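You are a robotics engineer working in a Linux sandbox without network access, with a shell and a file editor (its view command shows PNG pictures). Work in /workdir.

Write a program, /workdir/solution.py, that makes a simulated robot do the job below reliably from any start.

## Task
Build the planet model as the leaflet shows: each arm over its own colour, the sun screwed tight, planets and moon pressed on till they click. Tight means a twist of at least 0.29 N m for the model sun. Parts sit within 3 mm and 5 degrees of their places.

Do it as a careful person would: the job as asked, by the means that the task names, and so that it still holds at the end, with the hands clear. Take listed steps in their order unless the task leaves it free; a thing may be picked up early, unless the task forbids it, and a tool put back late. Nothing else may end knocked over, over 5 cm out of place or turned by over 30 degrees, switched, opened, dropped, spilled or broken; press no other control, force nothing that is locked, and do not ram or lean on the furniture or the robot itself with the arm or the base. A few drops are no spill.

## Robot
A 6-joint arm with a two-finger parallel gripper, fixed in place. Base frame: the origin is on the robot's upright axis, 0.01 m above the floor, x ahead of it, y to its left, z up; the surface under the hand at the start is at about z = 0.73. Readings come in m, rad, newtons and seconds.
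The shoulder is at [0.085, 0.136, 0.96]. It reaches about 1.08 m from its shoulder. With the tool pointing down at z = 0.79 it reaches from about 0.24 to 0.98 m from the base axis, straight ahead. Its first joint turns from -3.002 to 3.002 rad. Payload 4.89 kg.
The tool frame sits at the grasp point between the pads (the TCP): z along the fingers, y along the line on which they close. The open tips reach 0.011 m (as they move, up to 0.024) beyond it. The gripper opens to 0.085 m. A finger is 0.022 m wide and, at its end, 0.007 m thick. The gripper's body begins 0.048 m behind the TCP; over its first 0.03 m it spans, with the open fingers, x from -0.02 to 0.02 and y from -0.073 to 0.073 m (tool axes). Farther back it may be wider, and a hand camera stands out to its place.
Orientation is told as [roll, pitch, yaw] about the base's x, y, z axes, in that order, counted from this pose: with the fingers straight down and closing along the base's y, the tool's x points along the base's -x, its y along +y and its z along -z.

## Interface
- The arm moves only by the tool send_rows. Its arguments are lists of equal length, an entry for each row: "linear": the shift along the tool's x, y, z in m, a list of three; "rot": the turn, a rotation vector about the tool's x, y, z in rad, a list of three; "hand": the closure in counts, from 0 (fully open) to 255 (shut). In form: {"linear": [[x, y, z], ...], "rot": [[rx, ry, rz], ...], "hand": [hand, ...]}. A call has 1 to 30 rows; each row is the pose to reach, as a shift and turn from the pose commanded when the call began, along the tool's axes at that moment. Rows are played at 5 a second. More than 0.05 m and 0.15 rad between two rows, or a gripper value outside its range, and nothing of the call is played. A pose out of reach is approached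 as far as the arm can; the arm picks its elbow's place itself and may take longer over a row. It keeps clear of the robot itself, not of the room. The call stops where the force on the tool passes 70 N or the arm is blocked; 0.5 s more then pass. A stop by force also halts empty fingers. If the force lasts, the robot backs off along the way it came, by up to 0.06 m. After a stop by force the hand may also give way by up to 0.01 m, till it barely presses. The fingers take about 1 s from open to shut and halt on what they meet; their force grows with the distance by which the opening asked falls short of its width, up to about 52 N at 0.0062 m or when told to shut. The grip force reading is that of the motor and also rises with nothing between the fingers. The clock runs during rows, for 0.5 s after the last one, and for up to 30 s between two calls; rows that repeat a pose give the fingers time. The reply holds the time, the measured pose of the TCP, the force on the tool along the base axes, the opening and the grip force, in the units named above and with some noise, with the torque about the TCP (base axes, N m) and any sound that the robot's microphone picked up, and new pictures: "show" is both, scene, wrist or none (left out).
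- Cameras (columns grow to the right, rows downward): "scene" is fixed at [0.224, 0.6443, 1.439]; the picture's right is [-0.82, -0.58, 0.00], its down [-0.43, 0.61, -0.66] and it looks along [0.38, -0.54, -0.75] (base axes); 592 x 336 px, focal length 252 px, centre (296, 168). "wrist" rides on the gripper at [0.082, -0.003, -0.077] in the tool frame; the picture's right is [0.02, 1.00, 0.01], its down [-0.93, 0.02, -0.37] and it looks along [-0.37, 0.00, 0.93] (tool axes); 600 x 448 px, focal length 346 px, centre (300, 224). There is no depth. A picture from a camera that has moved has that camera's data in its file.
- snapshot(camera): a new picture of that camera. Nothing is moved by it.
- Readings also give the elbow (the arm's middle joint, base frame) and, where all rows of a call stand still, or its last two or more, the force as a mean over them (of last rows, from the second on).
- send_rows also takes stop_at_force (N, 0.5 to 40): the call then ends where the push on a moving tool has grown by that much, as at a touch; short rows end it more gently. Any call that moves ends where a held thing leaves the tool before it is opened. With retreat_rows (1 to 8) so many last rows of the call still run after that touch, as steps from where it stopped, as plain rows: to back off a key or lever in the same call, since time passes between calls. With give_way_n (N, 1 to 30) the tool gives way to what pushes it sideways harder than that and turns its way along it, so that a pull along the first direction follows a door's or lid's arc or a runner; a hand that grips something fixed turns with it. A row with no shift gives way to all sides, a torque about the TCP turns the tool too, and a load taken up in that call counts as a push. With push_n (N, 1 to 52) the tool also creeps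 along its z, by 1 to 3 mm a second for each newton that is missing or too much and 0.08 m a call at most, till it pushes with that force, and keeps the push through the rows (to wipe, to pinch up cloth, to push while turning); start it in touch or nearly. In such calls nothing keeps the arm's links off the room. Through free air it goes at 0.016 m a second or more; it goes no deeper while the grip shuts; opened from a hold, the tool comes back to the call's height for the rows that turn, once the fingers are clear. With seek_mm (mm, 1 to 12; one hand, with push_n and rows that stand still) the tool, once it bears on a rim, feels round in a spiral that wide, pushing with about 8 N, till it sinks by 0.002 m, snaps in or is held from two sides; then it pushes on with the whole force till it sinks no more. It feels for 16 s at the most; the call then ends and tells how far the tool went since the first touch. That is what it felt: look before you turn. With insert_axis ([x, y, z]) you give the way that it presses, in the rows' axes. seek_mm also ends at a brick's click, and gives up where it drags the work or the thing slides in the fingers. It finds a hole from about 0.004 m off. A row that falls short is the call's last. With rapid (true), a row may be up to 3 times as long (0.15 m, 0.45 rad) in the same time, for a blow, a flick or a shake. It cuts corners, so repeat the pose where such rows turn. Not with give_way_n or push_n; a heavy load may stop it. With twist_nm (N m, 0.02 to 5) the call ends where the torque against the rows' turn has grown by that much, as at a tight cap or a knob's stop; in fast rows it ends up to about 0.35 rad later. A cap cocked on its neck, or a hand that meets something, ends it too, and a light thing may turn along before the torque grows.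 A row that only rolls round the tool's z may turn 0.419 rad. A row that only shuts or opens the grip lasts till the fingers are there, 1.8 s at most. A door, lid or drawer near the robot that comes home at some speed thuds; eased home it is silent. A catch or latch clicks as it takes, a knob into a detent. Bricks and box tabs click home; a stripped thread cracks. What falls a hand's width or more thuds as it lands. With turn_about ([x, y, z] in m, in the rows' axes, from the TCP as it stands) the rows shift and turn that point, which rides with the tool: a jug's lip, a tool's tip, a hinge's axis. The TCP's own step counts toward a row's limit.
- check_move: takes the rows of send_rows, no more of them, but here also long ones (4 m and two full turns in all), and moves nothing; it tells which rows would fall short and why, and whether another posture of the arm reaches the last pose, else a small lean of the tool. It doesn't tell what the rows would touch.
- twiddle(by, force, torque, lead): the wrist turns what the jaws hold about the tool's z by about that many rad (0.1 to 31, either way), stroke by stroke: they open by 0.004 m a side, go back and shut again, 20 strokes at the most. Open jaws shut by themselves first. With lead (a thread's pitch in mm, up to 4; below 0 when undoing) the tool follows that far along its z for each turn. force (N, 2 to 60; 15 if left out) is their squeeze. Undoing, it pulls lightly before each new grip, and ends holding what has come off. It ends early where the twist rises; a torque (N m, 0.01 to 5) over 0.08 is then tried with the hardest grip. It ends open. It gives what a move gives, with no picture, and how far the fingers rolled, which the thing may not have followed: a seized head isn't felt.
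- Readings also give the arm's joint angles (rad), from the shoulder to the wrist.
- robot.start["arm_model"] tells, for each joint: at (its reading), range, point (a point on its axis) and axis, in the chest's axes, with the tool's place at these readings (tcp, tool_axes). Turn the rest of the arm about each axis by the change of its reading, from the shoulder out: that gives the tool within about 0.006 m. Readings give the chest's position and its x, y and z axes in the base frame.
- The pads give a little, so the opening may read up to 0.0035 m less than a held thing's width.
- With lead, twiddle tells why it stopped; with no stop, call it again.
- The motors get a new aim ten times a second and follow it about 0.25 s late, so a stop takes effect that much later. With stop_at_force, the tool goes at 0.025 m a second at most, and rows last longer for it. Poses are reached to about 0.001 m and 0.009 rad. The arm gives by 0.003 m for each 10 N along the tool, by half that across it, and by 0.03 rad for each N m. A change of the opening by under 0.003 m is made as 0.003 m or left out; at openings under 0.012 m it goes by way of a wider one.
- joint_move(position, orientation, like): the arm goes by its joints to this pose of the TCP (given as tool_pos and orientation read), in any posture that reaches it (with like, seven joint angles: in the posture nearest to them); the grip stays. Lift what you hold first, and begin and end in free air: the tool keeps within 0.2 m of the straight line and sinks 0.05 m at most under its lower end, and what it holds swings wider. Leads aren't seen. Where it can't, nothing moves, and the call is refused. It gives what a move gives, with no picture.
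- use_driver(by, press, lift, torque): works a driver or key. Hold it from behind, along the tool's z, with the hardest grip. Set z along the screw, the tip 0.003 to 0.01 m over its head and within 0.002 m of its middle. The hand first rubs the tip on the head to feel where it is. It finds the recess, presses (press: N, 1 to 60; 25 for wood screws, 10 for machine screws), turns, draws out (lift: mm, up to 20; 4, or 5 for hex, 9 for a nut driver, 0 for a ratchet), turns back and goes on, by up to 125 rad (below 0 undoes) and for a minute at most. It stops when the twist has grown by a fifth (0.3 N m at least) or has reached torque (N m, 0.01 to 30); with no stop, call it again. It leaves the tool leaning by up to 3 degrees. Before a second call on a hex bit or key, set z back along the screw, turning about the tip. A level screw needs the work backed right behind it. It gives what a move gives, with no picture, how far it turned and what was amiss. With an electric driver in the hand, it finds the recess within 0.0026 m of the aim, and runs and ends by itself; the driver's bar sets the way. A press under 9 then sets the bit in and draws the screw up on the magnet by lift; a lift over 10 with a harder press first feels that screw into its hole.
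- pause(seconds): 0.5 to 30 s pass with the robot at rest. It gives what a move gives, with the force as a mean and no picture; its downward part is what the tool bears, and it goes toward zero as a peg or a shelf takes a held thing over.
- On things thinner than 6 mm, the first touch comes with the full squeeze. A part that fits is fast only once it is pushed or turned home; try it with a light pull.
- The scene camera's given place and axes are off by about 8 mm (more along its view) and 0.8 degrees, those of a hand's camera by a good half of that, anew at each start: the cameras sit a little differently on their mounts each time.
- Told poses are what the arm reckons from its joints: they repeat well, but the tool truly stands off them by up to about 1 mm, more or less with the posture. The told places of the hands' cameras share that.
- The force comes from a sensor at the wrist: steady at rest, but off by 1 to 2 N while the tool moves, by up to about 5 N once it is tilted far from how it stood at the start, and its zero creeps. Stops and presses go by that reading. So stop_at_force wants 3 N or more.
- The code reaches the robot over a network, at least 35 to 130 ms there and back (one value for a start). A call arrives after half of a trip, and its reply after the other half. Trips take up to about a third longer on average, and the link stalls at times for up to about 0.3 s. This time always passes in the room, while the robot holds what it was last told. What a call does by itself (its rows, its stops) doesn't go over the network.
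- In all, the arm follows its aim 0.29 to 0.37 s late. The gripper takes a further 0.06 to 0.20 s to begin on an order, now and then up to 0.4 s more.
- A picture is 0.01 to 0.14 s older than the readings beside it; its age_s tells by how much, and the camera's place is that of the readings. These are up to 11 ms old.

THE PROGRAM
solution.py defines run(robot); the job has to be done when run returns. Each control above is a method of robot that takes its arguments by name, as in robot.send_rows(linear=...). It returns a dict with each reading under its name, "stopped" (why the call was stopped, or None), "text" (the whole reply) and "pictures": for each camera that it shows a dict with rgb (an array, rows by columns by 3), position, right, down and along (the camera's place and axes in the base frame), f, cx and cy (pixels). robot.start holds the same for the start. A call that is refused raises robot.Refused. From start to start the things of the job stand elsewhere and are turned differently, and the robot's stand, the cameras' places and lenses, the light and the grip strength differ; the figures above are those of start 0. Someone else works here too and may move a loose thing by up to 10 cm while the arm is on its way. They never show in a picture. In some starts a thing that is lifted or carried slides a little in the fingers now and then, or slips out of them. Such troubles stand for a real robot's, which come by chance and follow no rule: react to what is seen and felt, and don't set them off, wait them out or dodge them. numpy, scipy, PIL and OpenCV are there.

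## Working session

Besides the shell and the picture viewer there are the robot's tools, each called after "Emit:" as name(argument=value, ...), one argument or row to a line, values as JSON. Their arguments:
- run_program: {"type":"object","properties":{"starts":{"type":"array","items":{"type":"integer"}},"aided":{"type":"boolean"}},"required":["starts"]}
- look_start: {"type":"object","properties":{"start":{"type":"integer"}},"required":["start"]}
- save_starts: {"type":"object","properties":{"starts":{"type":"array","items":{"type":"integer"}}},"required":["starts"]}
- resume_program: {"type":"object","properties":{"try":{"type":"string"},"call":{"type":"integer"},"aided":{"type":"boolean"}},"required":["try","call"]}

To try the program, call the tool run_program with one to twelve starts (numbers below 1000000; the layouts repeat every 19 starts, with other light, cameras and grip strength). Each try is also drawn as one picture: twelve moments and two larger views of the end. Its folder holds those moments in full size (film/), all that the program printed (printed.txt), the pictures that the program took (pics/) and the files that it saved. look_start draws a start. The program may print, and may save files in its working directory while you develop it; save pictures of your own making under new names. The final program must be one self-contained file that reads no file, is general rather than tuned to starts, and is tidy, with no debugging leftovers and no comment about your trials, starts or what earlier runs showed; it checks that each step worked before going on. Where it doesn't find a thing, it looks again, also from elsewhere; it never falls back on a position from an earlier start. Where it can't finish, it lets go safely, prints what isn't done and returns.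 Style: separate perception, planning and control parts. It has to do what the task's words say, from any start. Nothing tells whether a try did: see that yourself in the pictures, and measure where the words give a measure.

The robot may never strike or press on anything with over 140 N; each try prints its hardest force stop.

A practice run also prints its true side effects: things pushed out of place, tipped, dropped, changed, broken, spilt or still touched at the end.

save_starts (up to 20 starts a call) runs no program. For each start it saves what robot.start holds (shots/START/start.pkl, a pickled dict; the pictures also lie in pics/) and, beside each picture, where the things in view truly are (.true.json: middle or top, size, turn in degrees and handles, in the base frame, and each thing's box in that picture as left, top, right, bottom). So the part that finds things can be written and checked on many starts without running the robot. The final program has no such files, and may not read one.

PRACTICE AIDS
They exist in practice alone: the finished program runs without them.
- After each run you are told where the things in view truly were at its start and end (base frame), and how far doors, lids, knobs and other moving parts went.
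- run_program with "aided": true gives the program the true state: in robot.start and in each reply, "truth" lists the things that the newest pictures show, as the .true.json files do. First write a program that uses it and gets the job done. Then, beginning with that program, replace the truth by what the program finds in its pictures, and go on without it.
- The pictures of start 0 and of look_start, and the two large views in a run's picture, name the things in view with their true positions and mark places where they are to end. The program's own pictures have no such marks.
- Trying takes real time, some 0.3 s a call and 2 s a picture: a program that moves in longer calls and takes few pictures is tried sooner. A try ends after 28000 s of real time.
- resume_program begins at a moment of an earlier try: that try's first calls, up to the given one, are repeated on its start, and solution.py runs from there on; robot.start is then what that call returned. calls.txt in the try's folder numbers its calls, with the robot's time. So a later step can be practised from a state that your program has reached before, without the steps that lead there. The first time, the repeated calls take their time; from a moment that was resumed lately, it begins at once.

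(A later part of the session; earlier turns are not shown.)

```bash
cd /workdir; cat src/p4*.py
```

```text
SEEN = 0.25


def board_white(view, board):
    """The colour of the lit board in this view, or None if too little of it shows."""
    colours = view.colours(board(level_grid(np.zeros(3), BOARD_HALF - 0.01, 0.01))).reshape(-1, 3)
    colours = colours[np.isfinite(colours[:, 0])]
    if len(colours) < 40:
        return None
    return np.median(colours[colours.min(1) >= np.percentile(colours.min(1), 60)], 0)


def colour_misfit(colours, expected):
    """How unlike the expected colour these white-balanced colours are; 1 is an ordinary deviation."""
    def parts(c):
        total = c.sum(-1) + 0.1
        return (c @ np.array([[1, 0.5], [-1, 0.5], [0, -1]])) / total[..., None], np.log(total)

    (tint, light), (own_tint, own_light) = parts(colours), parts(expected)
    return np.hypot(norm(tint - own_tint) / (0.03 + 0.2 * norm(own_tint)),
                    (light - own_light) / (0.3 + norm(own_tint)))


def colour_match(colours, expected):
    return np.nan_to_num(1 / (1 + (colour_misfit(colours, expected) / 2) ** 2))


def roundness(image, radius):
    """For each pixel, how well the edges round it form a circle of this radius."""
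    offsets = level_grid(np.zeros(3), radius + 2, 1)
    ring = np.exp(-(norm(offsets) - radius) ** 2)
    kernels = heading(2 * bearing(offsets)) * (ring / ring.sum())[..., None]
    field = edge_field(image)
    return sum(cv2.filter2D(field[..., k], -1, kernels[..., k]) for k in range(2))


def likely_spots(part, view, board, centre, reach):
    """The places within reach of the centre where this view shows something of the part's size and colour."""
    cell = part.radius * board.scale / 6
    grid = level_grid(np.array([*centre[:2], board.p[2] + (part.foot + part.face) * board.scale]), reach, cell)
    image = view.colours(grid) / view.white
    distance = norm(level_grid(np.zeros(3), 6, 1))
    patch = (distance < 4.5) if type(part) is Ball else (distance > 3.7) & (distance < 5.5)
    colours = cv2.filter2D(np.nan_to_num(image), -1, patch / patch.sum()).clip(0)
    score = (roundness(image, 6) * colour_match(colours, part.colour)).astype("f4")
    nearby = (abs(board.local(grid)[..., :2]) < BOARD_HALF + 0.2).all(-1)
    rows, columns = np.nonzero((score == cv2.dilate(score, np.ones((9, 9)))) & (score > 0.15) & nearby)
    return [(score[r, c], grid[r, c], view) for r, c in zip(rows, columns)]


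def ground(board, points, margin=0.0):
    """The height of the board, widened by the margin, or of the table under these points."""
    beside = (abs(board.local(points)[..., :2]) > BOARD_HALF + margin).any(-1)
    return board.p[2] - beside * BOARD_THICKNESS * board.scale


def first_poses(part, spot, view, board):
    """The ways in which the part could lie if the view shows it at this spot."""
    ray = (spot - view.camera.p) / (spot - view.camera.p)[2]
    for lift in (0, -BOARD_THICKNESS, BOARD_THICKNESS):
        pose = Pose(spot + ray * lift - UP * part.face * board.scale, scale=board.scale)
        if not isinstance(part, Sleeve):
            yield pose
        elif lift <= 0:
            yield pose.turned(UP * best_turn(part, pose, view))
    if isinstance(part, RingedBall):
        middle = spot + ray * (ground(board, spot) + 0.9 * part.foot - spot[2])
        yield from (Pose(middle, turn(0.65 * sector[0]), board.scale) for sector in SECTORS)


def limb_support(arm, pose, view):
    return view.support(arm.limb_outline(pose.local(view.camera.p)), pose).sum()


def best_turn(part, pose, view):
    """The heading in which the view shows an arm's bar, or the sides of the sleeve's hole."""
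    if isinstance(part, Arm):
        angles = np.radians(np.arange(360))
        across = np.array([-1.8, -0.5, 0.5, 1.8]) * BAR_HALF
        along = np.linspace(1.3 * part.radius, part.pins[0, 0], 14)
        points = (along[:, None, None] * heading(angles)[:, None, None]
                  + across[:, None] * heading(angles + np.pi / 2)[:, None, None] + UP * BAR_HEIGHT)
        own = np.nanmean(view.colours(pose(part.patch(None))), 0)
        alike = colour_match(view.colours(pose(points)) / view.white, own / view.white).mean(1)
        nearby = angles[np.argmax(alike @ [-1, 1, 1, -1])] + np.linspace(-0.012, 0.012, 13) / part.pins[0, 0]
        return max(nearby, key=lambda angle: limb_support(part, pose.turned(UP * angle), view))
    angles = np.radians(np.arange(0, 90, 3))
    corners = heading(angles[:, None] + np.pi / 4 * np.arange(1, 8, 2)) * 1.15 * HOLE_HALF + UP * part.height
    return angles[np.argmin(np.nansum(view.colours(pose(corners)), (1, 2)))]


def views_of(part, pose, views, most=4):
    """The nearest views that show most of the part or, of an arm, its hub and some of its bar."""
    def shown(view):
        features = part.features(pose.local(view.camera.p))
        return all(view.shows(outline, pose).mean() > share for (outline, _), share in zip(features, (0.75, 0.1)))

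    return list(islice(filter(shown, sorted(views, key=lambda view: norm(view.camera.p - pose.p))), most))


def likeness(part, pose, view):
    """How well one view's edges and colours agree with the part at this pose, from 0 to 1."""
    scores = []
    for outline, patch in part.features(pose.local(view.camera.p)):
        edges = view.support(outline, pose).sum() / max(view.shows(outline, pose).sum(), 5)
        colour = np.nansum(view.colours(pose(patch)), 0) / max(view.shows(patch, pose).sum(), 1)
        scores.append(max(edges, 0) * colour_match(colour / view.white, part.colour))
    return np.prod(scores) ** (1 / len(scores))


def measure(part, pose, views, board):
    """Refines the pose of a part that lies about. Returns it with a score from 0 to 1."""
    views = views_of(part, pose, views)
    if not views:
        return pose, 0.0
    turns = 0.0 if type(part) is Ball else 0.1
    for _ in range(1 if type(part) is Ball else 2):
        pose, agreement = fit(part.outline, pose, views, slack(0.004, 0.003, turns, turns))
    centres = pose(part.body[:, :3])
    hover = np.min(centres[:, 2] - part.body[:, 3] * pose.scale - ground(board, centres) + 0.04 * norm(part.body[:, :2]))
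    rests = 1 / (1 + (max(-0.002 - hover, hover - 0.012, 0) / 0.004) ** 2)
    looks = np.mean([likeness(part, pose, view) for view in views])
    return pose, np.sqrt(agreement) * looks * rests * (0.8 if len(views) == 1 else 1)


def candidates(part, views, board, taken, centre, reach):
    """Scored poses for the part, from around the centre or else from below each view."""
    spots = [spot for view in views
             for spot in likely_spots(part, view, board, view.camera.p if centre is None else centre, reach)]
    tried, found = [], []
    for strength, spot, view in sorted(spots, key=lambda s: -s[0]):
        if len(tried) == 10 or strength < 0.6 * max([score for _, score in found], default=0):
            break
        if sum(norm(spot - other) < part.radius for other in tried) < 3 and gap_between(beads(spot, 0), taken) > 0:
            tried.append(spot)
            found += [measure(part, pose, views, board) for pose in first_poses(part, spot, view, board)]
    return found


def body_at(part, pose):
    return np.column_stack([pose(part.body[:, :3]), part.body[:, 3] * pose.scale])


def gap_between(a, b):
    """The smallest distance between two sets of spheres."""
    return np.min(norm(a[:, None, :3] - b[:, :3]) - a[:, None, 3] - b[:, 3], initial=np.inf)


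def locate(parts, views, board, taken, centre=None, reach=0.3, guesses=()):
    """Finds the parts, each in a place of its own and outside the spheres that are taken."""
    scored = [(part, *measure(part, pose, views, board)) for part, pose in guesses]
    plain = [part for part, _, score in scored if score > 2 * SEEN]
    scored += [(part, *result) for part in parts if part not in plain
               for result in candidates(part, views, board, taken, centre, reach)]
    found = {}
    for part, pose, score in sorted(scored, key=lambda s: -s[2]):
        if score > SEEN and part not in found and gap_between(body_at(part, pose), taken) > -0.005:
            found[part] = pose
            taken = np.vstack([taken, body_at(part, pose)])
    return found


def bump_evidence(ball, pose, view, axes):
    """Round the ball's outline, in steps of 3 degrees: 1 where a neck sticks out of it, 0 where none does."""
    def ring(beyond, half_width):
        radius = ball.radius + beyond
        colours = np.log(view.colours(pose.p + pose.scale * circle(np.zeros(3), radius, 120)[:, :3] @ axes.T) + 0.03)
        steps = round(half_width / radius / np.radians(3))
        return np.mean([np.roll(colours, k, 0) for k in range(-steps, steps + 1)], 0)

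    own, neck, beside, beyond = ring(-2 * MM, 6 * MM), ring(MM, 3.2 * MM), ring(MM, MM), ring(3.8 * MM, 3.2 * MM)
    shift = round(6 * MM / (ball.radius + MM) / np.radians(3))
    steps = neck - np.array([np.roll(beside, shift, 0), np.roll(beside, -shift, 0), beyond])
    tint = own - beyond - (own - beyond).mean(1, keepdims=True)
    by_tint = (steps * tint).sum(-1).min(0) / 0.6
    by_light = np.maximum(steps.mean(-1).min(0), -steps.mean(-1).max(0)) / 0.2
    return np.nan_to_num((by_tint + 0.15 ** 2 * by_light.clip(0, 1.5)) / (norm(tint) ** 2 + 0.15 ** 2), nan=0.3)


def hole_evidence(ball, pose, view, ways):
    """For each way the neck could point: 1 where a dark hole shows at its end, 0 where none does."""
    u = unit(np.cross(ways, [0.01, 0.02, 1]))
    rim = heading(np.arange(8) * np.pi / 4)[:, :2] @ np.stack([u, np.cross(ways, u)], 1)
    hole, lip = (np.log(view.colours(pose.p + pose.scale * (ball.foot * ways[:, None] + r * rim)).sum(-1) + 0.1)
                 for r in (1.1 * MM, 3.6 * MM))
    return np.nan_to_num((np.sort(lip, 1)[:, :5].mean(1) - hole.mean(1)) / 0.5, nan=0.3)


def neck_ways(ball):
    """The directions in which a resting ball's neck can point; the first is straight down."""
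    return np.vstack([-UP] + [circle(-UP * np.cos(tilt), np.sin(tilt), int(72 * np.sin(tilt)) + 1)[:, :3]
                              for tilt in np.arange(ball.fallen_tilt, 3.1, np.radians(5))])


def neck_shows(ball, ways, towards):
    """How plainly, from 0 to 1, a neck would show as a bump and as a hole to a camera in the direction towards."""
    facing = np.clip(ways @ towards, -1, 1)
    bump = ball.foot * np.sqrt(1 - facing ** 2) + ball.neck_radius * abs(facing) - ball.radius
    return np.clip(bump / MM - 0.7, 0, 1), np.clip((facing - 0.25) / 0.35, 0, 1)


def orient_ball(ball, pose, views, board):
    """Turns a ball's pose to the way its neck points. Also returns by how much that beats the other way to rest."""
    ways = neck_ways(ball)
    scores = np.zeros(len(ways))
    for view in views:
        towards = unit(view.camera.p - pose.p)
        centred, _ = fit(ball.outline, pose, [view], slack(MM, MM), (2, 1.5))
        axes = turn(swing(UP, towards))
        bumps = np.interp(bearing(ways @ axes), np.radians(np.arange(0, 360, 3)),
                          bump_evidence(ball, centred, view, axes), period=2 * np.pi)
        for shows, evidence in zip(neck_shows(ball, ways, towards), (bumps, hole_evidence(ball, centred, view, ways))):
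            scores += shows * (1.5 * np.tanh(evidence.clip(0) / 1.5) - 0.25)
    above_halfway = (pose.p[2] - ground(board, pose.p)) / pose.scale - (ball.foot + ball.radius) / 2
    scores[0] = max(scores[0], 0) + 0.25 + np.clip(0.5 * above_halfway * (ball.foot - ball.radius) / MM ** 2, -0.5, 0.5)
    scores[ways[:, 2] == ways[1, 2]] += 0.1
    fallen = 1 + scores[1:].argmax()
    if scores[0] >= scores[fallen]:
        return Pose(pose.p, scale=pose.scale), scores[0] - scores[fallen]
    way = unit(ways[(scores > scores[fallen] - 0.08) & (ways @ ways[fallen] > 0.9)].sum(0))
    return Pose(pose.p, turn(swing(-UP, way)), pose.scale), scores[fallen] - scores[0]


def paper(view, points):
    """1 where the view shows something white or grey at these points, -1 where it shows something else."""
    ratio = np.log((view.colours(points) + 0.01) / (view.white + 0.01))
    tint = norm(ratio - ratio.mean(-1, keepdims=True))
    return np.clip(np.minimum((0.11 - tint) / 0.05, (ratio.mean(-1) + 0.9) / 0.3), -1, 1)


def find_leaflet(views, board):
    """The pose of the leaflet that leans beyond the board, or None."""
    edge = polygon(LEAFLET_CORNERS, 9)
    edge = edge[edge[:, 2] < 0.2]
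    inward = 0.008 * np.cross(unit(np.cross([1, 0, 0], LEAFLET_CORNERS[2] - LEAFLET_CORNERS[1])), edge[:, 3:])
    feet = board(level_grid(np.array([0, BOARD_HALF[1] + 0.1, -BOARD_THICKNESS]), (0.3, 0.11), 0.008)).reshape(-1, 1, 3)
    best = 0.25 * len(edge), None
    for yaw in np.radians(np.arange(-20, 21, 2.5)):
        axes = board.R @ turn(UP * yaw)
        steps = np.array([paper(view, feet + (edge[:, :3] + inward) @ axes.T)
                          - paper(view, feet + (edge[:, :3] - inward) @ axes.T) for view in views])
        scores = (np.nansum(steps, 0) / (np.isfinite(steps).sum(0) + 1)).sum(-1)
        if scores.max() > best[0]:
            best = scores.max(), Pose(feet[scores.argmax(), 0], axes, board.scale)
    return best[1]


def refine_board(board, views):
    """Fits the board to its edges, slid and turned so that its ends and its pegs lie where they are seen."""
    def fitted(pose):
        return fit(lambda eye: edges, pose, views, slack(0.02, 0, 0, 0.03), (16, 12, 8, 4, 2))[0]

    edges = polygon(BOARD_CORNERS, 40)
    marks = np.vstack([edges[edges[:, 3] == 0]] + [circle(peg, PEG_RADIUS, 12) for peg in PEGS])
    slides = np.outer(np.arange(-250, 251) * MM, np.eye(6)[0])
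    board, best = fitted(board), (-np.inf, None)
    for pose in (board, board.turned(UP * np.pi)):
        scores = sum(view.support(marks + slides[:, None], pose).sum(1) for view in views)
        if scores.max() > best[0]:
            best = scores.max(), pose @ Pose(slides[scores.argmax(), :3])
    return fitted(best[1])


def read_sectors(views, stand):
    """For each arm, the number of the stand's field that has its colour."""
    patch = np.array([[32, 0], [50, 9], [50, -9], [65, 13], [65, -13]]) @ np.eye(2, 3) * MM + UP * STAND_TOP
    colours = np.array([view.colours(stand([patch @ sector.T for sector in SECTORS])) / view.white for view in views])
    votes = [colour_match(colours, arm.colour).sum((0, 2)) for arm in ARMS]
    return dict(zip(ARMS, linear_sum_assignment(votes, maximize=True)[1]))


def track_stand(stand, view):
    """The stand's pose, measured again from near where it was; None if it isn't there."""
    pose, agreement = fit(lambda eye: KITE_EDGES, stand, [view], slack(0.003, 0, 0, 0.03), (5, 3, 2, 1.5))
    return pose if agreement > 0.45 else None


def confirm(part, pose, view):
    """A loose part's pose, corrected by this last view before the grip; None if it is no longer there."""
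    found, _ = fit(part.outline, pose, [view], slack(MM, 0, 0, 0.01 * isinstance(part, Sleeve)))
    return found if likeness(part, found, view) > 0.7 * SEEN else None


def measure_held(part, pose, tool, view, carried):
    """The pose of the part between the fingers. If it was carried, it may have slid down the pads or swung."""
    across = tool.R[:, 1]
    ahead = unit(np.cross(across, UP))
    pads = Pose(pose.p, np.column_stack([ahead, across, np.cross(ahead, across)]))
    view = copy(view)
    view.camera = pads.inverse() @ view.camera
    shifts, turns = ([0.3, 0.3, 5], [0.005, 0.1, 0.05]) if carried else ([1.5, 1, 0], [0.02, 0.01, 0.03])
    spread = np.array([*np.multiply(shifts, MM), *np.multiply(turns, type(part) is not Ball), 0.03])
    best, least = fit(part.outline, pads.inverse() @ pose, [view], spread, (5, 3, 2, 1.5))
    least += 0.1
    for sunk, swung in product((0, 0.003, 0.006) * carried, (-spread[4], spread[4])):
        guess = (pads.inverse() @ pose).shifted(-UP * sunk).turned([0, swung, 0])
        other, agreement = fit(part.outline, guess, [view], spread, (10, 7, 5, 3, 2, 1.5))
        if agreement > least:
            best, least = other, agreement
    return pads @ Pose(best.p, best.R, pose.scale)


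def measure_limb(arm, pose, view, drop=0.0):
    """An arm's pose on the post, which may hang up to drop higher than its seat; None if it doesn't show."""
    tries = [pose.shifted(UP * z).turned(UP * yaw) for z in np.arange(0, drop + MM, 0.002) for yaw in (-0.025, 0, 0.025)]
    pose = max(tries, key=lambda other: limb_support(arm, other, view))
    pose, _ = fit(arm.limb_outline, pose, [view], slack(0.3 * MM, 0.1 * drop, 0.3 * drop, 0.03), (5, 3, 2, 1.5))
    colours = view.colours(pose(arm.spine)) / view.white
    return pose if np.sort(colour_match(colours, arm.colour))[-6:].mean() > 0.5 else None


def measure_pin(arm, pin, seat, view):
    """The top of the riser under one of an arm's pins; None if it doesn't show."""
    pose = measure_limb(arm, seat, view)
    if pose is None:
        return None
    pose, agreement = fit(lambda eye: pin_outline(arm.pins[pin], eye), pose, [view], slack(0.7 * MM), (2.5, 1.5, 1.5))
    return pose(arm.pins[pin] + UP * RISER_TOP) if agreement > 0.3 else None


def shows_mounted(part, seat, drop, view):
    """Whether the view shows the part at its seat or, for an arm, up to drop above it."""
    if isinstance(part, Arm):
        pose = measure_limb(part, seat, view, drop)
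        return pose is not None and abs(wrap(pose.yaw - seat.yaw)) < 0.08
    pose, _ = fit(part.outline, seat, [view], slack(0.003), (10, 6, 3, 1.5))
    return likeness(part, pose, view) > 0.7 * SEEN and norm(pose.p - seat.p) < 0.008
```

```bash
cd /workdir; cat src/p5*.py
```

```text
# ======================================================================================================================
# Planning
# ======================================================================================================================

TOOL_DOWN = np.diag([-1.0, 1.0, -1.0])
HOVER = 0.042
TRAVEL_ROOM = 0.015
MAX_LEAN = 0.95
POST_BETWEEN_FINGERS = 0.064
BOX_MARGINS = np.array([0.6, 1, 3, 0.6, 1, 3, 4, 5, 5, 6, 6]) * MM

Posture = namedtuple("Posture", "spin spare body")
Grasp = namedtuple("Grasp", "held opening")
Target = namedtuple("Target", "goals obstacles")


def tool_axes(yaw, pitch=0.0):
    """The tool's axes with the camera looking along the heading yaw; a negative pitch points the fingers that way."""
    return turn(UP * yaw) @ turn([0, pitch, 0]) @ TOOL_DOWN


def lean(axes):
    """The angle between the fingers and straight down."""
    return np.arccos(np.clip(-axes[2, 2], -1, 1))


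def tip_reach(opening):
    """How far the finger tips stand beyond the TCP."""
    return np.interp(opening / MM, [0, 18, 25, 35, 52, 68, 85], [23.2, 23.6, 23.3, 22.3, 19.7, 16.4, 10.2]) * MM


def hand_boxes(opening):
    """The hand as boxes (lowest and highest corner) in the tool frame; the first six are the fingers."""
    w, t = opening / 2 / MM, tip_reach(opening) / MM
    finger = [[(-11, w, t - 18), (11, w + 8, t)], [(-14, w, t - 38), (14, w + 17, t - 18)],
              [(-20, w - 2, -78), (20, max(w + 31, 62), t - 38)]]
    mirrored = [[(a[0], -b[1], a[2]), (b[0], -a[1], b[2])] for a, b in finger]
    body = [[(-20, -40, -78), (20, 40, -48)], [(-45, -45, -240), (45, 45, -78)], [(-58, -17, -118), (-35, 17, -64)],
            [(62, -24, -110), (102, 24, -66)], [(35, -20, -130), (80, 20, -90)]]
    return np.array(finger + mirrored + body) * MM


def box_corners(boxes):
    return boxes[:, list(product((0, 1), repeat=3)), np.arange(3)]


def backed_off(tool, by):
    """The tool drawn upward along its pads."""
    return tool.shifted(by * unit(UP - tool.R[:, 1] * tool.R[2, 1]))


def hides(obstacles, eye, point, radius):
    """Whether something stands between the eye and a thing of this radius."""
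    sight = np.linspace(point + unit(eye - point) * (radius + 0.012), eye, 25)
    return gap_between(beads(sight, 0.6 * radius), obstacles) < 0


def ranked(options, penalty):
    """Yields (cost, option) pairs by cost plus penalty(option), working out only the penalties that matter."""
    heap = [(cost, k, False, option) for k, (cost, option) in enumerate(options)]
    heapify(heap)
    while heap and heap[0][0] < np.inf:
        cost, k, complete, option = heappop(heap)
        if complete:
            yield cost, option
        else:
            heappush(heap, (cost + penalty(option), k, True, option))


def tightness(room, wanted):
    """A cost that grows as the room falls short of what is wanted."""
    return np.inf if room < 0 else max(1 - room / wanted, 0)


class Kinematics:
    """The arm's geometry, read from the robot's own model."""

    def __init__(self, start):
        model = start["arm_model"]
        points, across, last = np.array(model["point"]), np.array(model["axis"][1]), np.array(model["axis"][6])
        wrist = points[6] + last * ((points[5] - points[6]) @ last)
        self.base = start["chest position"] + points[0]
        self.side, self.hand = (wrist - points[0]) @ across, norm(model["tcp"] - wrist)
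        self.upper, self.fore, self.link = norm(np.cross(np.diff([*points[[1, 3, 4]], wrist], axis=0), across))

    def posture(self, tool):
        """The wrist's unwrapped yaw, the angle left to the nearest joint limit and the lower arm as spheres."""
        x, _, z = tool.R.T
        wrist = tool.p - self.hand * z - self.base
        distance = max(norm(wrist[:2]), self.side)
        pan = bearing(wrist) - np.arcsin(self.side / distance)
        ahead, across, _ = turn(UP * pan).T
        slope = np.arctan2(z @ ahead, z[2]) - np.pi / 2
        link = ahead * np.sin(slope) + UP * np.cos(slope)
        end = wrist - self.link * link - self.side * across
        bend = np.arccos(np.clip((end @ end - self.upper ** 2 - self.fore ** 2) / (2 * self.upper * self.fore), -1, 1))
        roll = np.arctan2(-x @ np.cross(z, link), -x @ link)
        rise = np.arctan2(end[2], end @ ahead) - np.arctan2(np.sin(bend), self.fore / self.upper + np.cos(bend))
        forearm = end - np.outer([0, 0.08, 0.16], ahead * np.cos(rise) + UP * np.sin(rise))
        spare = min(3.0 - abs(roll), bend - 0.15, 2.65 - bend, (distance - self.side - 0.1) / self.side)
        return Posture(pan - roll, spare, beads(self.base + [wrist, wrist - self.link * link, *forearm], 0.06))

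    def glide(self, a, b, step=0.045, angle=0.14):
        """Poses along the straight line from a to b, turning the way that the wrist has room for."""
        ends = []
        for tool in (a, b):
            tilt, spin = swing(-UP, tool.R[:, 2]), self.posture(tool).spin
            ends.append([*tool.p, *tilt, spin + wrap(bearing(-turn(-tilt) @ tool.R[:, 0]) - spin)])
        change = np.subtract(*ends)
        count = int(max(norm(change[:3]) / step, (norm(change[3:6]) + abs(change[6])) / angle)) + 1
        return [Pose(x[:3], turn(x[3:6]) @ tool_axes(x[6])) for x in np.linspace(*ends, count + 1)[1:]]


class Scene:
    """What is known about the work: where the fixtures are, which parts lie loose and which are built in."""

    def __init__(self):
        self.stand = self.board = self.leaflet = None
        self.sectors, self.loose, self.built = {}, {}, []

    def expect_stand(self, stand):
        """Until the board is seen, takes it to lie under the stand, facing the robot."""
        self.stand, self.board = stand, Pose(stand.p, turn(UP * (bearing(stand.p) - np.pi / 2)))

    def seat(self, part):
        """The part's pose in the finished model."""
        if part in PLANETS:
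            arm, pin = PLANETS[part]
            return self.seat(ARMS[arm]) @ Pose(ARMS[arm].pins[pin] + UP * (RISER_TOP + part.foot))
        below = sum(other.height for other in PARTS[:PARTS.index(part)])
        sector = self.sectors.get(part, self.sectors[SQUARE_ARM])
        return self.stand @ Pose(UP * (COLLAR_TOP + below + part.foot), SECTORS[sector])

    def drop(self, part):
        """How far above its seat a hub has to be let go, because the post would meet the palm."""
        return max(self.stand(UP * POST_TOP)[2] - POST_BETWEEN_FINGERS - self.seat(part).p[2], 0)

    def model(self, parts, drop=None):
        """These parts on the stand, as spheres, over the heights at which they may hang."""
        if drop is None:
            drop = min(map(self.drop, parts), default=0)
        return np.vstack([beads([], 0)] + [body_at(part, self.seat(part).shifted(UP * z)) for part in parts
                                           for z in np.linspace(0, drop, int(np.ceil(drop / 0.03)) + 1)])

    def fixtures(self):
        """The stand, pegs and leaflet as spheres; a leaflet that wasn't seen counts as a wall behind the board."""
        leaflets = [self.leaflet] if self.leaflet else [self.board @ Pose([u, 0.2, 0]) for u in (-0.21, 0.21)]
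        a, b, c, _ = LEAFLET_CORNERS
        sheet = np.linspace(a, b, 19)[:, None] + np.linspace(0, c - b, 14)
        return np.vstack([np.column_stack([self.stand(STAND_BODY[:, :3]), STAND_BODY[:, 3]]),
                          beads(self.board(PEGS - UP * 2 * MM), PEG_RADIUS)]
                         + [beads(leaflet(sheet), 0.018) for leaflet in leaflets])

    def taken(self, *but):
        """The loose parts, as spheres."""
        return np.vstack([beads([], 0)] + [body_at(part, pose) for part, pose in self.loose.items() if part not in but])

    def obstacles(self, but=None, drop=None):
        return np.vstack([self.fixtures(), self.taken(but), self.model(self.built, drop)])


class Planner:
    """Chooses routes, viewpoints, grasps and places that the arm reaches without touching anything."""

    def __init__(self, scene, kinematics):
        self.scene, self.kinematics = scene, kinematics

    def room(self, tool, opening, obstacles, floor=0.0):
        """How far the robot stays from the obstacles; negative where it would touch, be too low or not reach."""
        posture, boxes, board = self.kinematics.posture(tool), hand_boxes(opening), self.scene.board
        if posture.spare < 0 or posture.body[:, 2].min() < board.p[2] + floor + 0.08:
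            return -1.0
        corners = tool(box_corners(boxes))
        if ((corners[..., 2] - ground(board, corners, 2.5 * MM)).min(1) < floor + BOX_MARGINS).any():
            return -1.0
        near = obstacles[(norm(obstacles[:, :3] - tool(-0.1 * UP)) < 0.19)
                         & (obstacles[:, 2] + obstacles[:, 3] > corners[..., 2].min() - 0.03)]
        points = tool.local(near[:, None, :3])
        gaps = norm(np.maximum(boxes[:, 0] - points, points - boxes[:, 1]).clip(0)) - near[:, 3:] - BOX_MARGINS
        tall = obstacles[obstacles[:, 2] > posture.body[:, 2].min() - 0.11]
        return min(gaps.min(initial=0.03), gap_between(posture.body, tall))

    def access(self, part, tool, opening, obstacles):
        """The cost of bringing the open hand down to this pose and closing it on the part there."""
        if self.kinematics.posture(tool).spare < 0.08:
            return np.inf
        room = self.room(tool, 2 * part.radius * self.scene.stand.scale, obstacles)
        for height in np.linspace(0, HOVER, 4):
            if room >= 0:
                room = min(room, self.room(backed_off(tool, height), opening, obstacles))
        return tightness(room, 5 * MM)

    def route(self, start, goal, opening, load):
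        """The corners of a low, clear way for the hand and its load (spheres in the tool frame), or None."""
        obstacles, board = self.scene.obstacles(), self.scene.board

        def room(tool):
            carried = np.column_stack([tool(load[:, :3]), load[:, 3]])
            lowest = np.min(carried[:, 2] - carried[:, 3], initial=tool(box_corners(hand_boxes(opening)))[..., 2].min())
            tall = obstacles[obstacles[:, 2] + obstacles[:, 3] > lowest - TRAVEL_ROOM]
            return min(self.room(tool, opening, tall), gap_between(carried, tall), lowest - board.p[2], TRAVEL_ROOM)

        def clear(a, b, wanted):
            way = self.kinematics.glide(a, b, 0.018, 0.08)
            spins = [self.kinematics.posture(tool).spin for tool in way]
            return (abs(np.diff(spins)) < 1).all() and all(room(tool) >= wanted for tool in way)

        def raised(tool, level):
            up = tool.shifted(UP * max(level - tool.p[2], 0))
            choices = [up.shifted(-heading(bearing(tool.p)) * inward) for inward in np.arange(0, 0.2, 0.02)]
            return next((choice for choice in choices if self.kinematics.posture(choice).spare > 0), up)

        for detour, level in product((False, True), board.p[2] + np.array([0, 0.09, 0.12, 0.16, 0.2, 0.24, 0.3, 0.38])):
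            a, b = raised(start, level), raised(goal, level)
            way = self.kinematics.glide(a, b)
            corners = [a, Pose([*board.p[:2], level], way[len(way) // 2].R), b] if detour else [a, b]
            if (all(room(corner) >= TRAVEL_ROOM for corner in corners)
                    and all(clear(*leg, TRAVEL_ROOM) for leg in zip(corners, corners[1:]))
                    and all(clear(end, top, min(room(end) - MM, 3 * MM)) for end, top in ((start, a), (goal, b)))):
                return [c for c in corners if min(norm(c.p - start.p), norm(c.p - goal.p)) > MM] + [goal]
        return None

    def viewpoints(self, tool, opening, camera, point, distance, slant, yaw=None, seen=(), radius=0.0):
        """Tool poses, the best first, that aim the camera at the point from other directions than those seen."""
        obstacles, spin = self.scene.obstacles(), self.kinematics.posture(tool).spin
        yaw = spin if yaw is None else yaw
        options = []
        for tilt, azimuth in [(0, 0), *product((0.25, 0.5, 0.8), yaw + np.arange(12) * np.pi / 6)]:
            look = heading(azimuth) * np.sin(tilt) - UP * np.cos(tilt)
            apart = min([norm(look - unit(point - view.camera.p)) for view in seen], default=2)
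            options += [(abs(tilt - slant) + 3 * max(1.15 - apart, 0) + 2 * farther + 0.15 * abs(twist),
                         (look, distance * (1 + farther), yaw + twist))
                        for farther, twist in product((0, 0.15, 0.35, 0.6, 1), np.arange(-3, 5) * np.pi / 4)]

        def pose(look, away, facing):
            axes = turn(swing(tool_axes(facing) @ camera.R[:, 2], look)) @ tool_axes(facing)
            return Pose(point - look * away - axes @ camera.p, axes)

        def penalty(option):
            there = pose(*option)
            posture = self.kinematics.posture(there)
            if lean(there.R) > MAX_LEAN or posture.spare < 0.08 or self.room(there, opening, obstacles, 0.06) < 0.02:
                return np.inf
            return 0.1 * abs(posture.spin - spin) + 1.5 * (radius > 0 and hides(obstacles, there(camera.p), point, radius))

        return (pose(*option) for _, option in ranked(options, penalty))

    def mounting(self, part):
        """Where the part is let go on the model, with what stands round that place."""
        scene, seat = self.scene, self.scene.seat(part)
        drop = scene.drop(part) if isinstance(part, Sleeve) else 0.0
        turns = 1 if isinstance(part, Arm) else 4 if part is SLEEVE else 24
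        obstacles = scene.obstacles(part, drop)
        return Target([(0.0, seat.shifted(UP * drop).turned(UP * 2 * np.pi * k / turns)) for k in range(turns)],
                      obstacles[norm(obstacles[:, :2] - seat.p[:2]) > part.radius])

    def parking(self, part, axes, near):
        """Free places on the board, clear of the finished model, for the part turned to these axes."""
        scene = self.scene
        obstacles = np.vstack([scene.obstacles(part), scene.model(PARTS)])
        spots = scene.board(level_grid(np.zeros(3), BOARD_HALF - 0.03, 0.012)).reshape(-1, 3)
        free = (norm(spots[:, None, :2] - obstacles[:, :2]) - obstacles[:, 3]).min(1) - part.radius
        inside = (BOARD_HALF - abs(scene.board.local(spots)[:, :2])).min(1)
        costs = (0.5 * norm(spots - near) + 30 * (0.03 - free).clip(0) + 4 * (0.07 - inside).clip(0)
                 + 5 * (abs(norm(spots[:, :2]) - 0.67) - 0.14).clip(0))
        height = max(np.max(part.body[:, 3] - part.body[:, :3] @ axes[2]), part.foot * axes[2, 2]) * scene.stand.scale
        goals = []
        for _ in range(5):
            cost, spot = costs.min(), spots[costs.argmin()]
            costs[norm(spots - spot) < 0.06] = np.inf
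            for k in range(12):
                goal = Pose(spot + UP * height, turn(UP * k * np.pi / 6) @ axes, scene.stand.scale)
                body = body_at(part, goal)
                if gap_between(body, obstacles) > 0.008 and (ground(scene.board, body[:, :3]) == spot[2]).all():
                    goals.append((cost, goal))
        return Target([(cost - goals[0][0], goal) for cost, goal in goals], scene.obstacles(part))

    def placings(self, part, grasp, target, spin):
        """(cost, goal) for the goals at which the hand can let go of the part, the best first."""
        hold = grasp.held.inverse()
        postures = [self.kinematics.posture(goal @ hold) for _, goal in target.goals]
        return ranked([(cost + 0.03 * abs(posture.spin - spin) + 0.3 * tightness(posture.spare, 0.4), goal)
                       for (cost, goal), posture in zip(target.goals, postures)],
                      lambda goal: self.access(part, goal @ hold, grasp.opening, target.obstacles))

    def grasp(self, part, target, spin, also=beads([], 0), straight=False):
        """The best way to take the loose part so that it can be put at the target, or None."""
        pose = self.scene.loose[part]
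        width, anchor = 2 * part.radius * pose.scale, pose(UP * part.face)
        obstacles = np.vstack([self.scene.obstacles(part), also, np.column_stack([pose(part.limb[:, :3]), part.limb[:, 3]])])
        obstacles = obstacles[norm(obstacles[:, :3] - anchor) < 0.4]
        grips = [(0.06 * k * (k + 1) + 40 * abs(offset) + 0.2 * (spare < 0.01), [offset, 0, tip_reach(width) - depth], spare)
                 for k, depth in enumerate(part.grip_depths) for spare in (0.012, 0.007)
                 for offset in ([0] if straight else [0, -5.5 * MM, 5.5 * MM])]
        options = []
        for yaw, pitch in product(np.radians(range(0, 360, 10)), np.radians([0] if straight else range(-36, 49, 6))):
            axes = (np.eye(3) if type(part) is Ball else pose.R) @ tool_axes(yaw, pitch)
            leans = np.array([lean(axes), lean(target.goals[0][1].R @ pose.R.T @ axes)])
            posture = self.kinematics.posture(Pose(anchor - axes @ grips[0][1], axes))
            if leans.max() < MAX_LEAN and posture.spare > 0:
                cost = (0.3 * leans.sum() + 0.5 * leans @ leans + 2 * abs(axes[:, 1] @ pose.R[:, 2])
                        + 0.03 * abs(posture.spin - spin) + 0.3 * tightness(posture.spare, 0.4))
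                options += [(cost + extra, (Pose(anchor - axes @ point, axes), width + spare)) for extra, point, spare in grips]

        def penalty(option):
            tool, opening = option
            taking = self.access(part, tool, opening, obstacles)
            if taking == np.inf:
                return taking
            placings = self.placings(part, Grasp(tool.inverse() @ pose, opening), target, self.kinematics.posture(tool).spin)
            return taking + next(placings, [np.inf])[0]

        return next((Grasp(tool.inverse() @ pose, opening) for _, (tool, opening) in ranked(options, penalty)), None)

    def rehousing(self, part, spin):
        """A grasp and a target that put the part in a free place, as nearly upright as the hand can turn it."""
        pose = self.scene.loose[part]
        back = swing(pose.R[:, 2], UP)
        tilts = [0.0]
        if isinstance(part, Ball) and pose.tilt > 0.2:
            tilts += [0.15, *np.arange(part.fallen_tilt, pose.tilt - 0.3, 0.25), pose.tilt]
        for tilt in tilts:
            target = self.parking(part, turn(back - unit(back) * tilt) @ pose.R, pose.p)
            grasp = self.grasp(part, target, spin) if target.goals and pose.tilt - tilt < 1.4 else None
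            if grasp:
                return grasp, target
        return None

    def in_the_way(self, part):
        """Whether the growing model would hit or cover the loose part before its turn comes."""
        flat = [1, 1, 0, 1]
        coming = self.scene.model(PARTS[:PARTS.index(part)])
        gap = gap_between(body_at(part, self.scene.loose[part]) * flat, coming * flat)
        return gap < 0.008 or (gap < 0.05 and not self.grasp(part, self.mounting(part), 0.0, coming))
```

```bash
cd /workdir; cat src/p6*.py
```

```text
# ======================================================================================================================
# Control
# ======================================================================================================================

BOARD_LEVEL = 0.745
# Views of the stand: the camera's distance, the hand's yaw from the stand's bearing, its pitch and a step to the side.
CALIBRATION_VIEWS = [(0.42, 0, 0.35, 0), (0.32, 0, 0.3, -0.16), (0.28, -1.5, -0.4, 0), (0.31, -2.6, 0.3, 0),
                     (0.32, 0, 0.3, 0.16), (0.28, 1.5, -0.4, 0), (0.31, 2.6, 0.3, 0)]


class Setback(Exception):
    """A step didn't work; the job looks again and takes it up anew."""


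class Hand:
    """Moves the arm and the fingers, and keeps their latest readings."""

    def __init__(self, robot, planner):
        self.robot, self.planner = robot, planner
        self.closure = 0
        self.part = self.grasp = None
        self.read(robot.start)
        self.aim = self.tool

    def read(self, reply):
        self.reply, self.opening = reply, reply["grip_width"]
        self.tool = Pose(reply["tool_pos"], Rotation.from_euler("xyz", reply["orientation"]).as_matrix() @ TOOL_DOWN)
        self.roll = reply["joint angles"][-1]
        self.spin = reply["joint angles"][0] - self.roll

    def send(self, steps, **options):
        """Plays poses given in the frame of the commanded pose, the aim. Returns whether something stopped them."""
        shifts, turns = [step.p.tolist() for step in steps], [turn_vector(step.R).tolist() for step in steps]
        self.read(self.robot.send_rows(linear=shifts, rot=turns, hand=[self.closure] * len(steps), **options))
        self.aim = self.aim @ Pose(shifts[-1], turn(turns[-1]))
        if norm(self.aim.p - self.tool.p) > MM:
            self.aim.p = self.tool.p
        if norm(turn_vector(self.aim.R.T @ self.tool.R)) > 0.01:
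            self.aim.R = self.tool.R
        if self.part and not self.spans(self.part):
            self.planner.scene.loose[self.part] = self.load
            self.part = None
            raise Setback("it slipped out of the fingers")
        return bool(self.reply["stopped"])

    @property
    def load(self):
        """The pose of the part in the hand."""
        return self.tool @ self.grasp.held

    @load.setter
    def load(self, pose):
        self.grasp = self.grasp._replace(held=self.tool.inverse() @ pose)

    def spans(self, part):
        return abs(self.opening - 2 * part.radius * self.grasp.held.scale) < 3 * MM

    def move(self, goal, step=0.045, **options):
        """Goes straight to the goal. Returns whether something stopped the hand."""
        for _ in range(10):
            way = self.planner.kinematics.glide(self.aim, goal, step)
            if self.send([self.aim.inverse() @ pose for pose in way[:30]], **options):
                return True
            if len(way) <= 30:
                break
        return False

    def travel(self, goal):
        """Goes to the goal by a clear route. Returns False, without moving, if there is none."""
        load = body_at(self.part, self.grasp.held) if self.part else beads([], 0)
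        route = self.planner.route(self.tool, goal, self.opening, load)
        for corner in route or []:
            if self.move(corner) or norm(self.tool.p - corner.p) > 0.012:
                raise Setback("the arm stopped on its way")
        return route is not None

    def rise(self, by=HOVER):
        self.move(backed_off(self.tool, by), 0.012)

    def set_fingers(self, opening):
        self.closure = int(np.interp(opening / MM, [0, 9, 13.3, 18.3, 25.4, 35.1, 52.3, 68.3, 85],
                                     [255, 230, 215, 200, 180, 150, 100, 50, 0]))
        self.send([HERE] * 2)

    def let_go(self):
        self.part = None
        self.set_fingers(self.grasp.opening)

    def twist(self, angle, step, advance=0.0, **options):
        """Rolls the tool about its own axis. Returns whether something stopped it."""
        count = int(abs(angle) / step) + 1
        return self.send([Pose(UP * advance * k / count, turn(UP * angle * k / count)) for k in range(1, count + 1)],
                         **options)

    def picture(self):
        self.send([HERE] * 2, show="wrist")
        return self.reply["pictures"]["wrist"]


class Scout:
    """Takes the wrist camera where it is needed and keeps the scene up to date."""

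    def __init__(self, hand, start):
        self.hand, self.planner, self.scene = hand, hand.planner, hand.planner.scene
        self.first_views = [View(start["pictures"][camera]) for camera in ("scene", "wrist")]
        self.camera = hand.tool.inverse() @ self.first_views[1].told
        self.mount, self.white = HERE, None

    def view(self):
        picture = self.hand.picture()
        return self.balanced(View(picture, self.mount, self.hand.tool(box_corners(hand_boxes(self.hand.opening)[:6]))))

    def balanced(self, view):
        white = board_white(view, self.scene.board)
        view.white = self.white = self.white if white is None else white
        return view

    def look_at(self, point, distance, slant, **wishes):
        """A view of the point, or None if the camera can't get there."""
        hand = self.hand
        choices = self.planner.viewpoints(hand.tool, hand.opening, self.camera @ self.mount, point, distance, slant, **wishes)
        return self.view() if any(map(hand.travel, islice(choices, 10))) else None

    def look_around(self, point, distance, count, radius, seen=()):
        """These and so many more views of the point, each from another side."""
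        views = list(seen)
        for _ in range(count):
            views += filter(None, [self.look_at(point, distance, 0.8, seen=views, radius=radius)])
        return views

    def stand_guesses(self):
        """Places at which to look for the stand: where the first pictures show it, then all along the table."""
        spots = [spot_stand(view, np.array([0.55, 0, BOARD_LEVEL]), (0.6, 1.0), 0.004) for view in self.first_views]
        return ([pose for _, pose in sorted(spots, key=lambda s: -s[0]) if pose and 0.35 < norm(pose.p[:2]) < 0.95]
                + [Pose(0.65 * heading(angle) + UP * BOARD_LEVEL) for angle in (0, 0.5, 1, -0.5, -1)])

    def circle_stand(self, guess):
        """Views of the stand from all sides, each with the pose at which it shows the stand."""
        views, sightings = [], []
        for distance, facing, pitch, aside in CALIBRATION_VIEWS:
            self.scene.expect_stand(sightings[0] if sightings else guess)
            stand = self.scene.stand
            axes = tool_axes(bearing(stand.p) + facing, pitch)
            eye = stand.p + UP * STAND_TOP + axes @ (aside * self.camera.R[:, 0] - distance * self.camera.R[:, 2])
            view = self.hand.travel(Pose(eye - axes @ self.camera.p, axes)) and self.view()
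            sighting = view and sight_stand(view, stand)
            if sighting:
                views.append(view)
                sightings.append(sighting)
            elif not sightings:
                break
        return views, sightings

    def find_fixtures(self):
        """Finds the stand and the board, and calibrates the camera on the way. Returns the views taken."""
        for guess in self.stand_guesses():
            views, sightings = self.circle_stand(guess)
            if len(views) >= 5:
                stand, mount, agreement = calibrate(views, sightings)
                if agreement > 0.8:
                    self.mount, self.scene.stand = mount, stand
                    self.scene.board = find_board(views + self.first_views[:1], stand)
                    return [self.balanced(view) for view in views]
        raise Setback("the stand is nowhere to be seen")

    def sweep(self, distance, slant):
        """Views that cover the board and the table round it."""
        board = self.scene.board
        columns = np.linspace(-0.46, 0.46, round(1.7 / distance))
        spots = board([(u, v, 0) for k, u in enumerate(columns) for v in (-0.16, 0.02, 0.2)[::(-1) ** k]])
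        return list(filter(None, [self.look_at(spot, distance, slant, yaw=board.yaw + np.pi / 2) for spot in spots]))

    def survey(self):
        scene = self.scene
        self.hand.set_fingers(0)
        views = self.find_fixtures()
        scene.sectors = read_sectors(views, scene.stand)
        views += self.sweep(0.28, 0.0)
        scene.board = refine_board(scene.board, views)
        scene.leaflet = find_leaflet(views, scene.board)
        for _ in range(2):
            self.find_missing(views)
        self.search(*PARTS)

    def find_missing(self, views, *where):
        scene = self.scene
        missing = [part for part in PARTS if part not in scene.loose and part not in scene.built]
        scene.loose.update(locate(missing, views, scene.board, np.vstack([scene.fixtures(), scene.taken()]), *where))

    def search(self, *parts):
        """Looks over the whole table, closer each time, until these parts show."""
        for distance, slant in ((0.28, 0.25), (0.22, 0.5)):
            if any(part not in self.scene.loose for part in parts):
                self.find_missing(self.sweep(distance, slant))

    def refresh(self, part, views, centre):
        """Finds the part, and those of its neighbours that these views show, anew."""
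        loose = self.scene.loose
        shown = [other for other, pose in loose.items() if other is part
                 or (norm(pose.p[:2] - centre[:2]) < 0.1 and len(views_of(other, pose, views)) > 1)]
        self.find_missing(views, centre, 0.15, [(other, loose.pop(other)) for other in shown])

    def inspect(self, part):
        """Looks closely at a loose part, makes sure that it is this one and returns its pose."""
        scene = self.scene
        for _ in range(4):
            self.search(part)
            if part not in scene.loose:
                raise Setback("it is nowhere to be seen")
            centre = np.array([*scene.loose[part].p[:2], ground(scene.board, scene.loose[part].p) + part.foot + part.face])
            distance, count = (0.2, 2) if isinstance(part, Sleeve) else (0.17, 3)
            views = self.look_around(centre, distance, count, part.radius)
            self.refresh(part, views, centre)
            if part in scene.loose and norm(scene.loose[part].p[:2] - centre[:2]) < 0.025 and self.identify(part, views):
                if type(part) is Ball:
                    self.orient(part, views)
                return scene.loose[part]
        raise Setback("it isn't where it seemed to be")

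    def identify(self, part, views):
        """Whether these close views show the part itself. If they show a similar one, the two are swapped."""
        scene, pose = self.scene, self.scene.loose[part]
        alike = [other for other in PARTS if type(other) is type(part) and other not in scene.built
                 and abs(other.radius / part.radius - 1) < 0.25]
        winner = max([part, *alike], key=lambda other: measure(other, pose, views, scene.board)[1])
        if winner in scene.loose:
            scene.loose[part] = scene.loose[winner]
        else:
            del scene.loose[part]
        scene.loose[winner] = pose
        return winner is part

    def orient(self, ball, views):
        """Finds out which way the ball's neck points, from more sides if that isn't plain."""
        pose, margin = orient_ball(ball, self.scene.loose[ball], views, self.scene.board)
        if margin < 0.3:
            views = self.look_around(pose.p, 0.17, 2, ball.radius, views)
            pose, _ = orient_ball(ball, measure(ball, pose, views, self.scene.board)[0], views, self.scene.board)
        self.scene.loose[ball] = pose

    def see_load(self, carried):
        """Measures how the part sits between the fingers. Returns the view."""
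        hand, view = self.hand, self.view()
        hand.load = measure_held(hand.part, hand.load, hand.tool, view, carried)
        return view

    def follow_stand(self, view):
        """Measures the stand again in this view. Returns whether it was seen where it was."""
        stand = track_stand(self.scene.stand, view)
        self.scene.stand = stand or self.scene.stand
        return stand is not None

    def refind_stand(self):
        """Looks for the stand from above, in case it was moved."""
        scene = self.scene
        view = self.look_at(scene.stand.p, 0.38, 0.0)
        if view and not self.follow_stand(view):
            scene.stand = sight_stand(view, scene.stand) or scene.stand
            scene.sectors = read_sectors([view], scene.stand)

    def sees_mounted(self, part):
        """Whether a close look shows the part in its place on the model."""
        scene, views = self.scene, []
        for _ in range(3):
            middle = body_at(part, scene.seat(part))[:, :3].mean(0)
            view = self.look_at(middle, 0.24, 0.5, seen=views, radius=part.radius)
            if view:
                views.append(view)
                self.follow_stand(view)
                if shows_mounted(part, scene.seat(part), scene.drop(scene.built[-1]) if isinstance(part, Arm) else 0, view):
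                    return True
        return False
```

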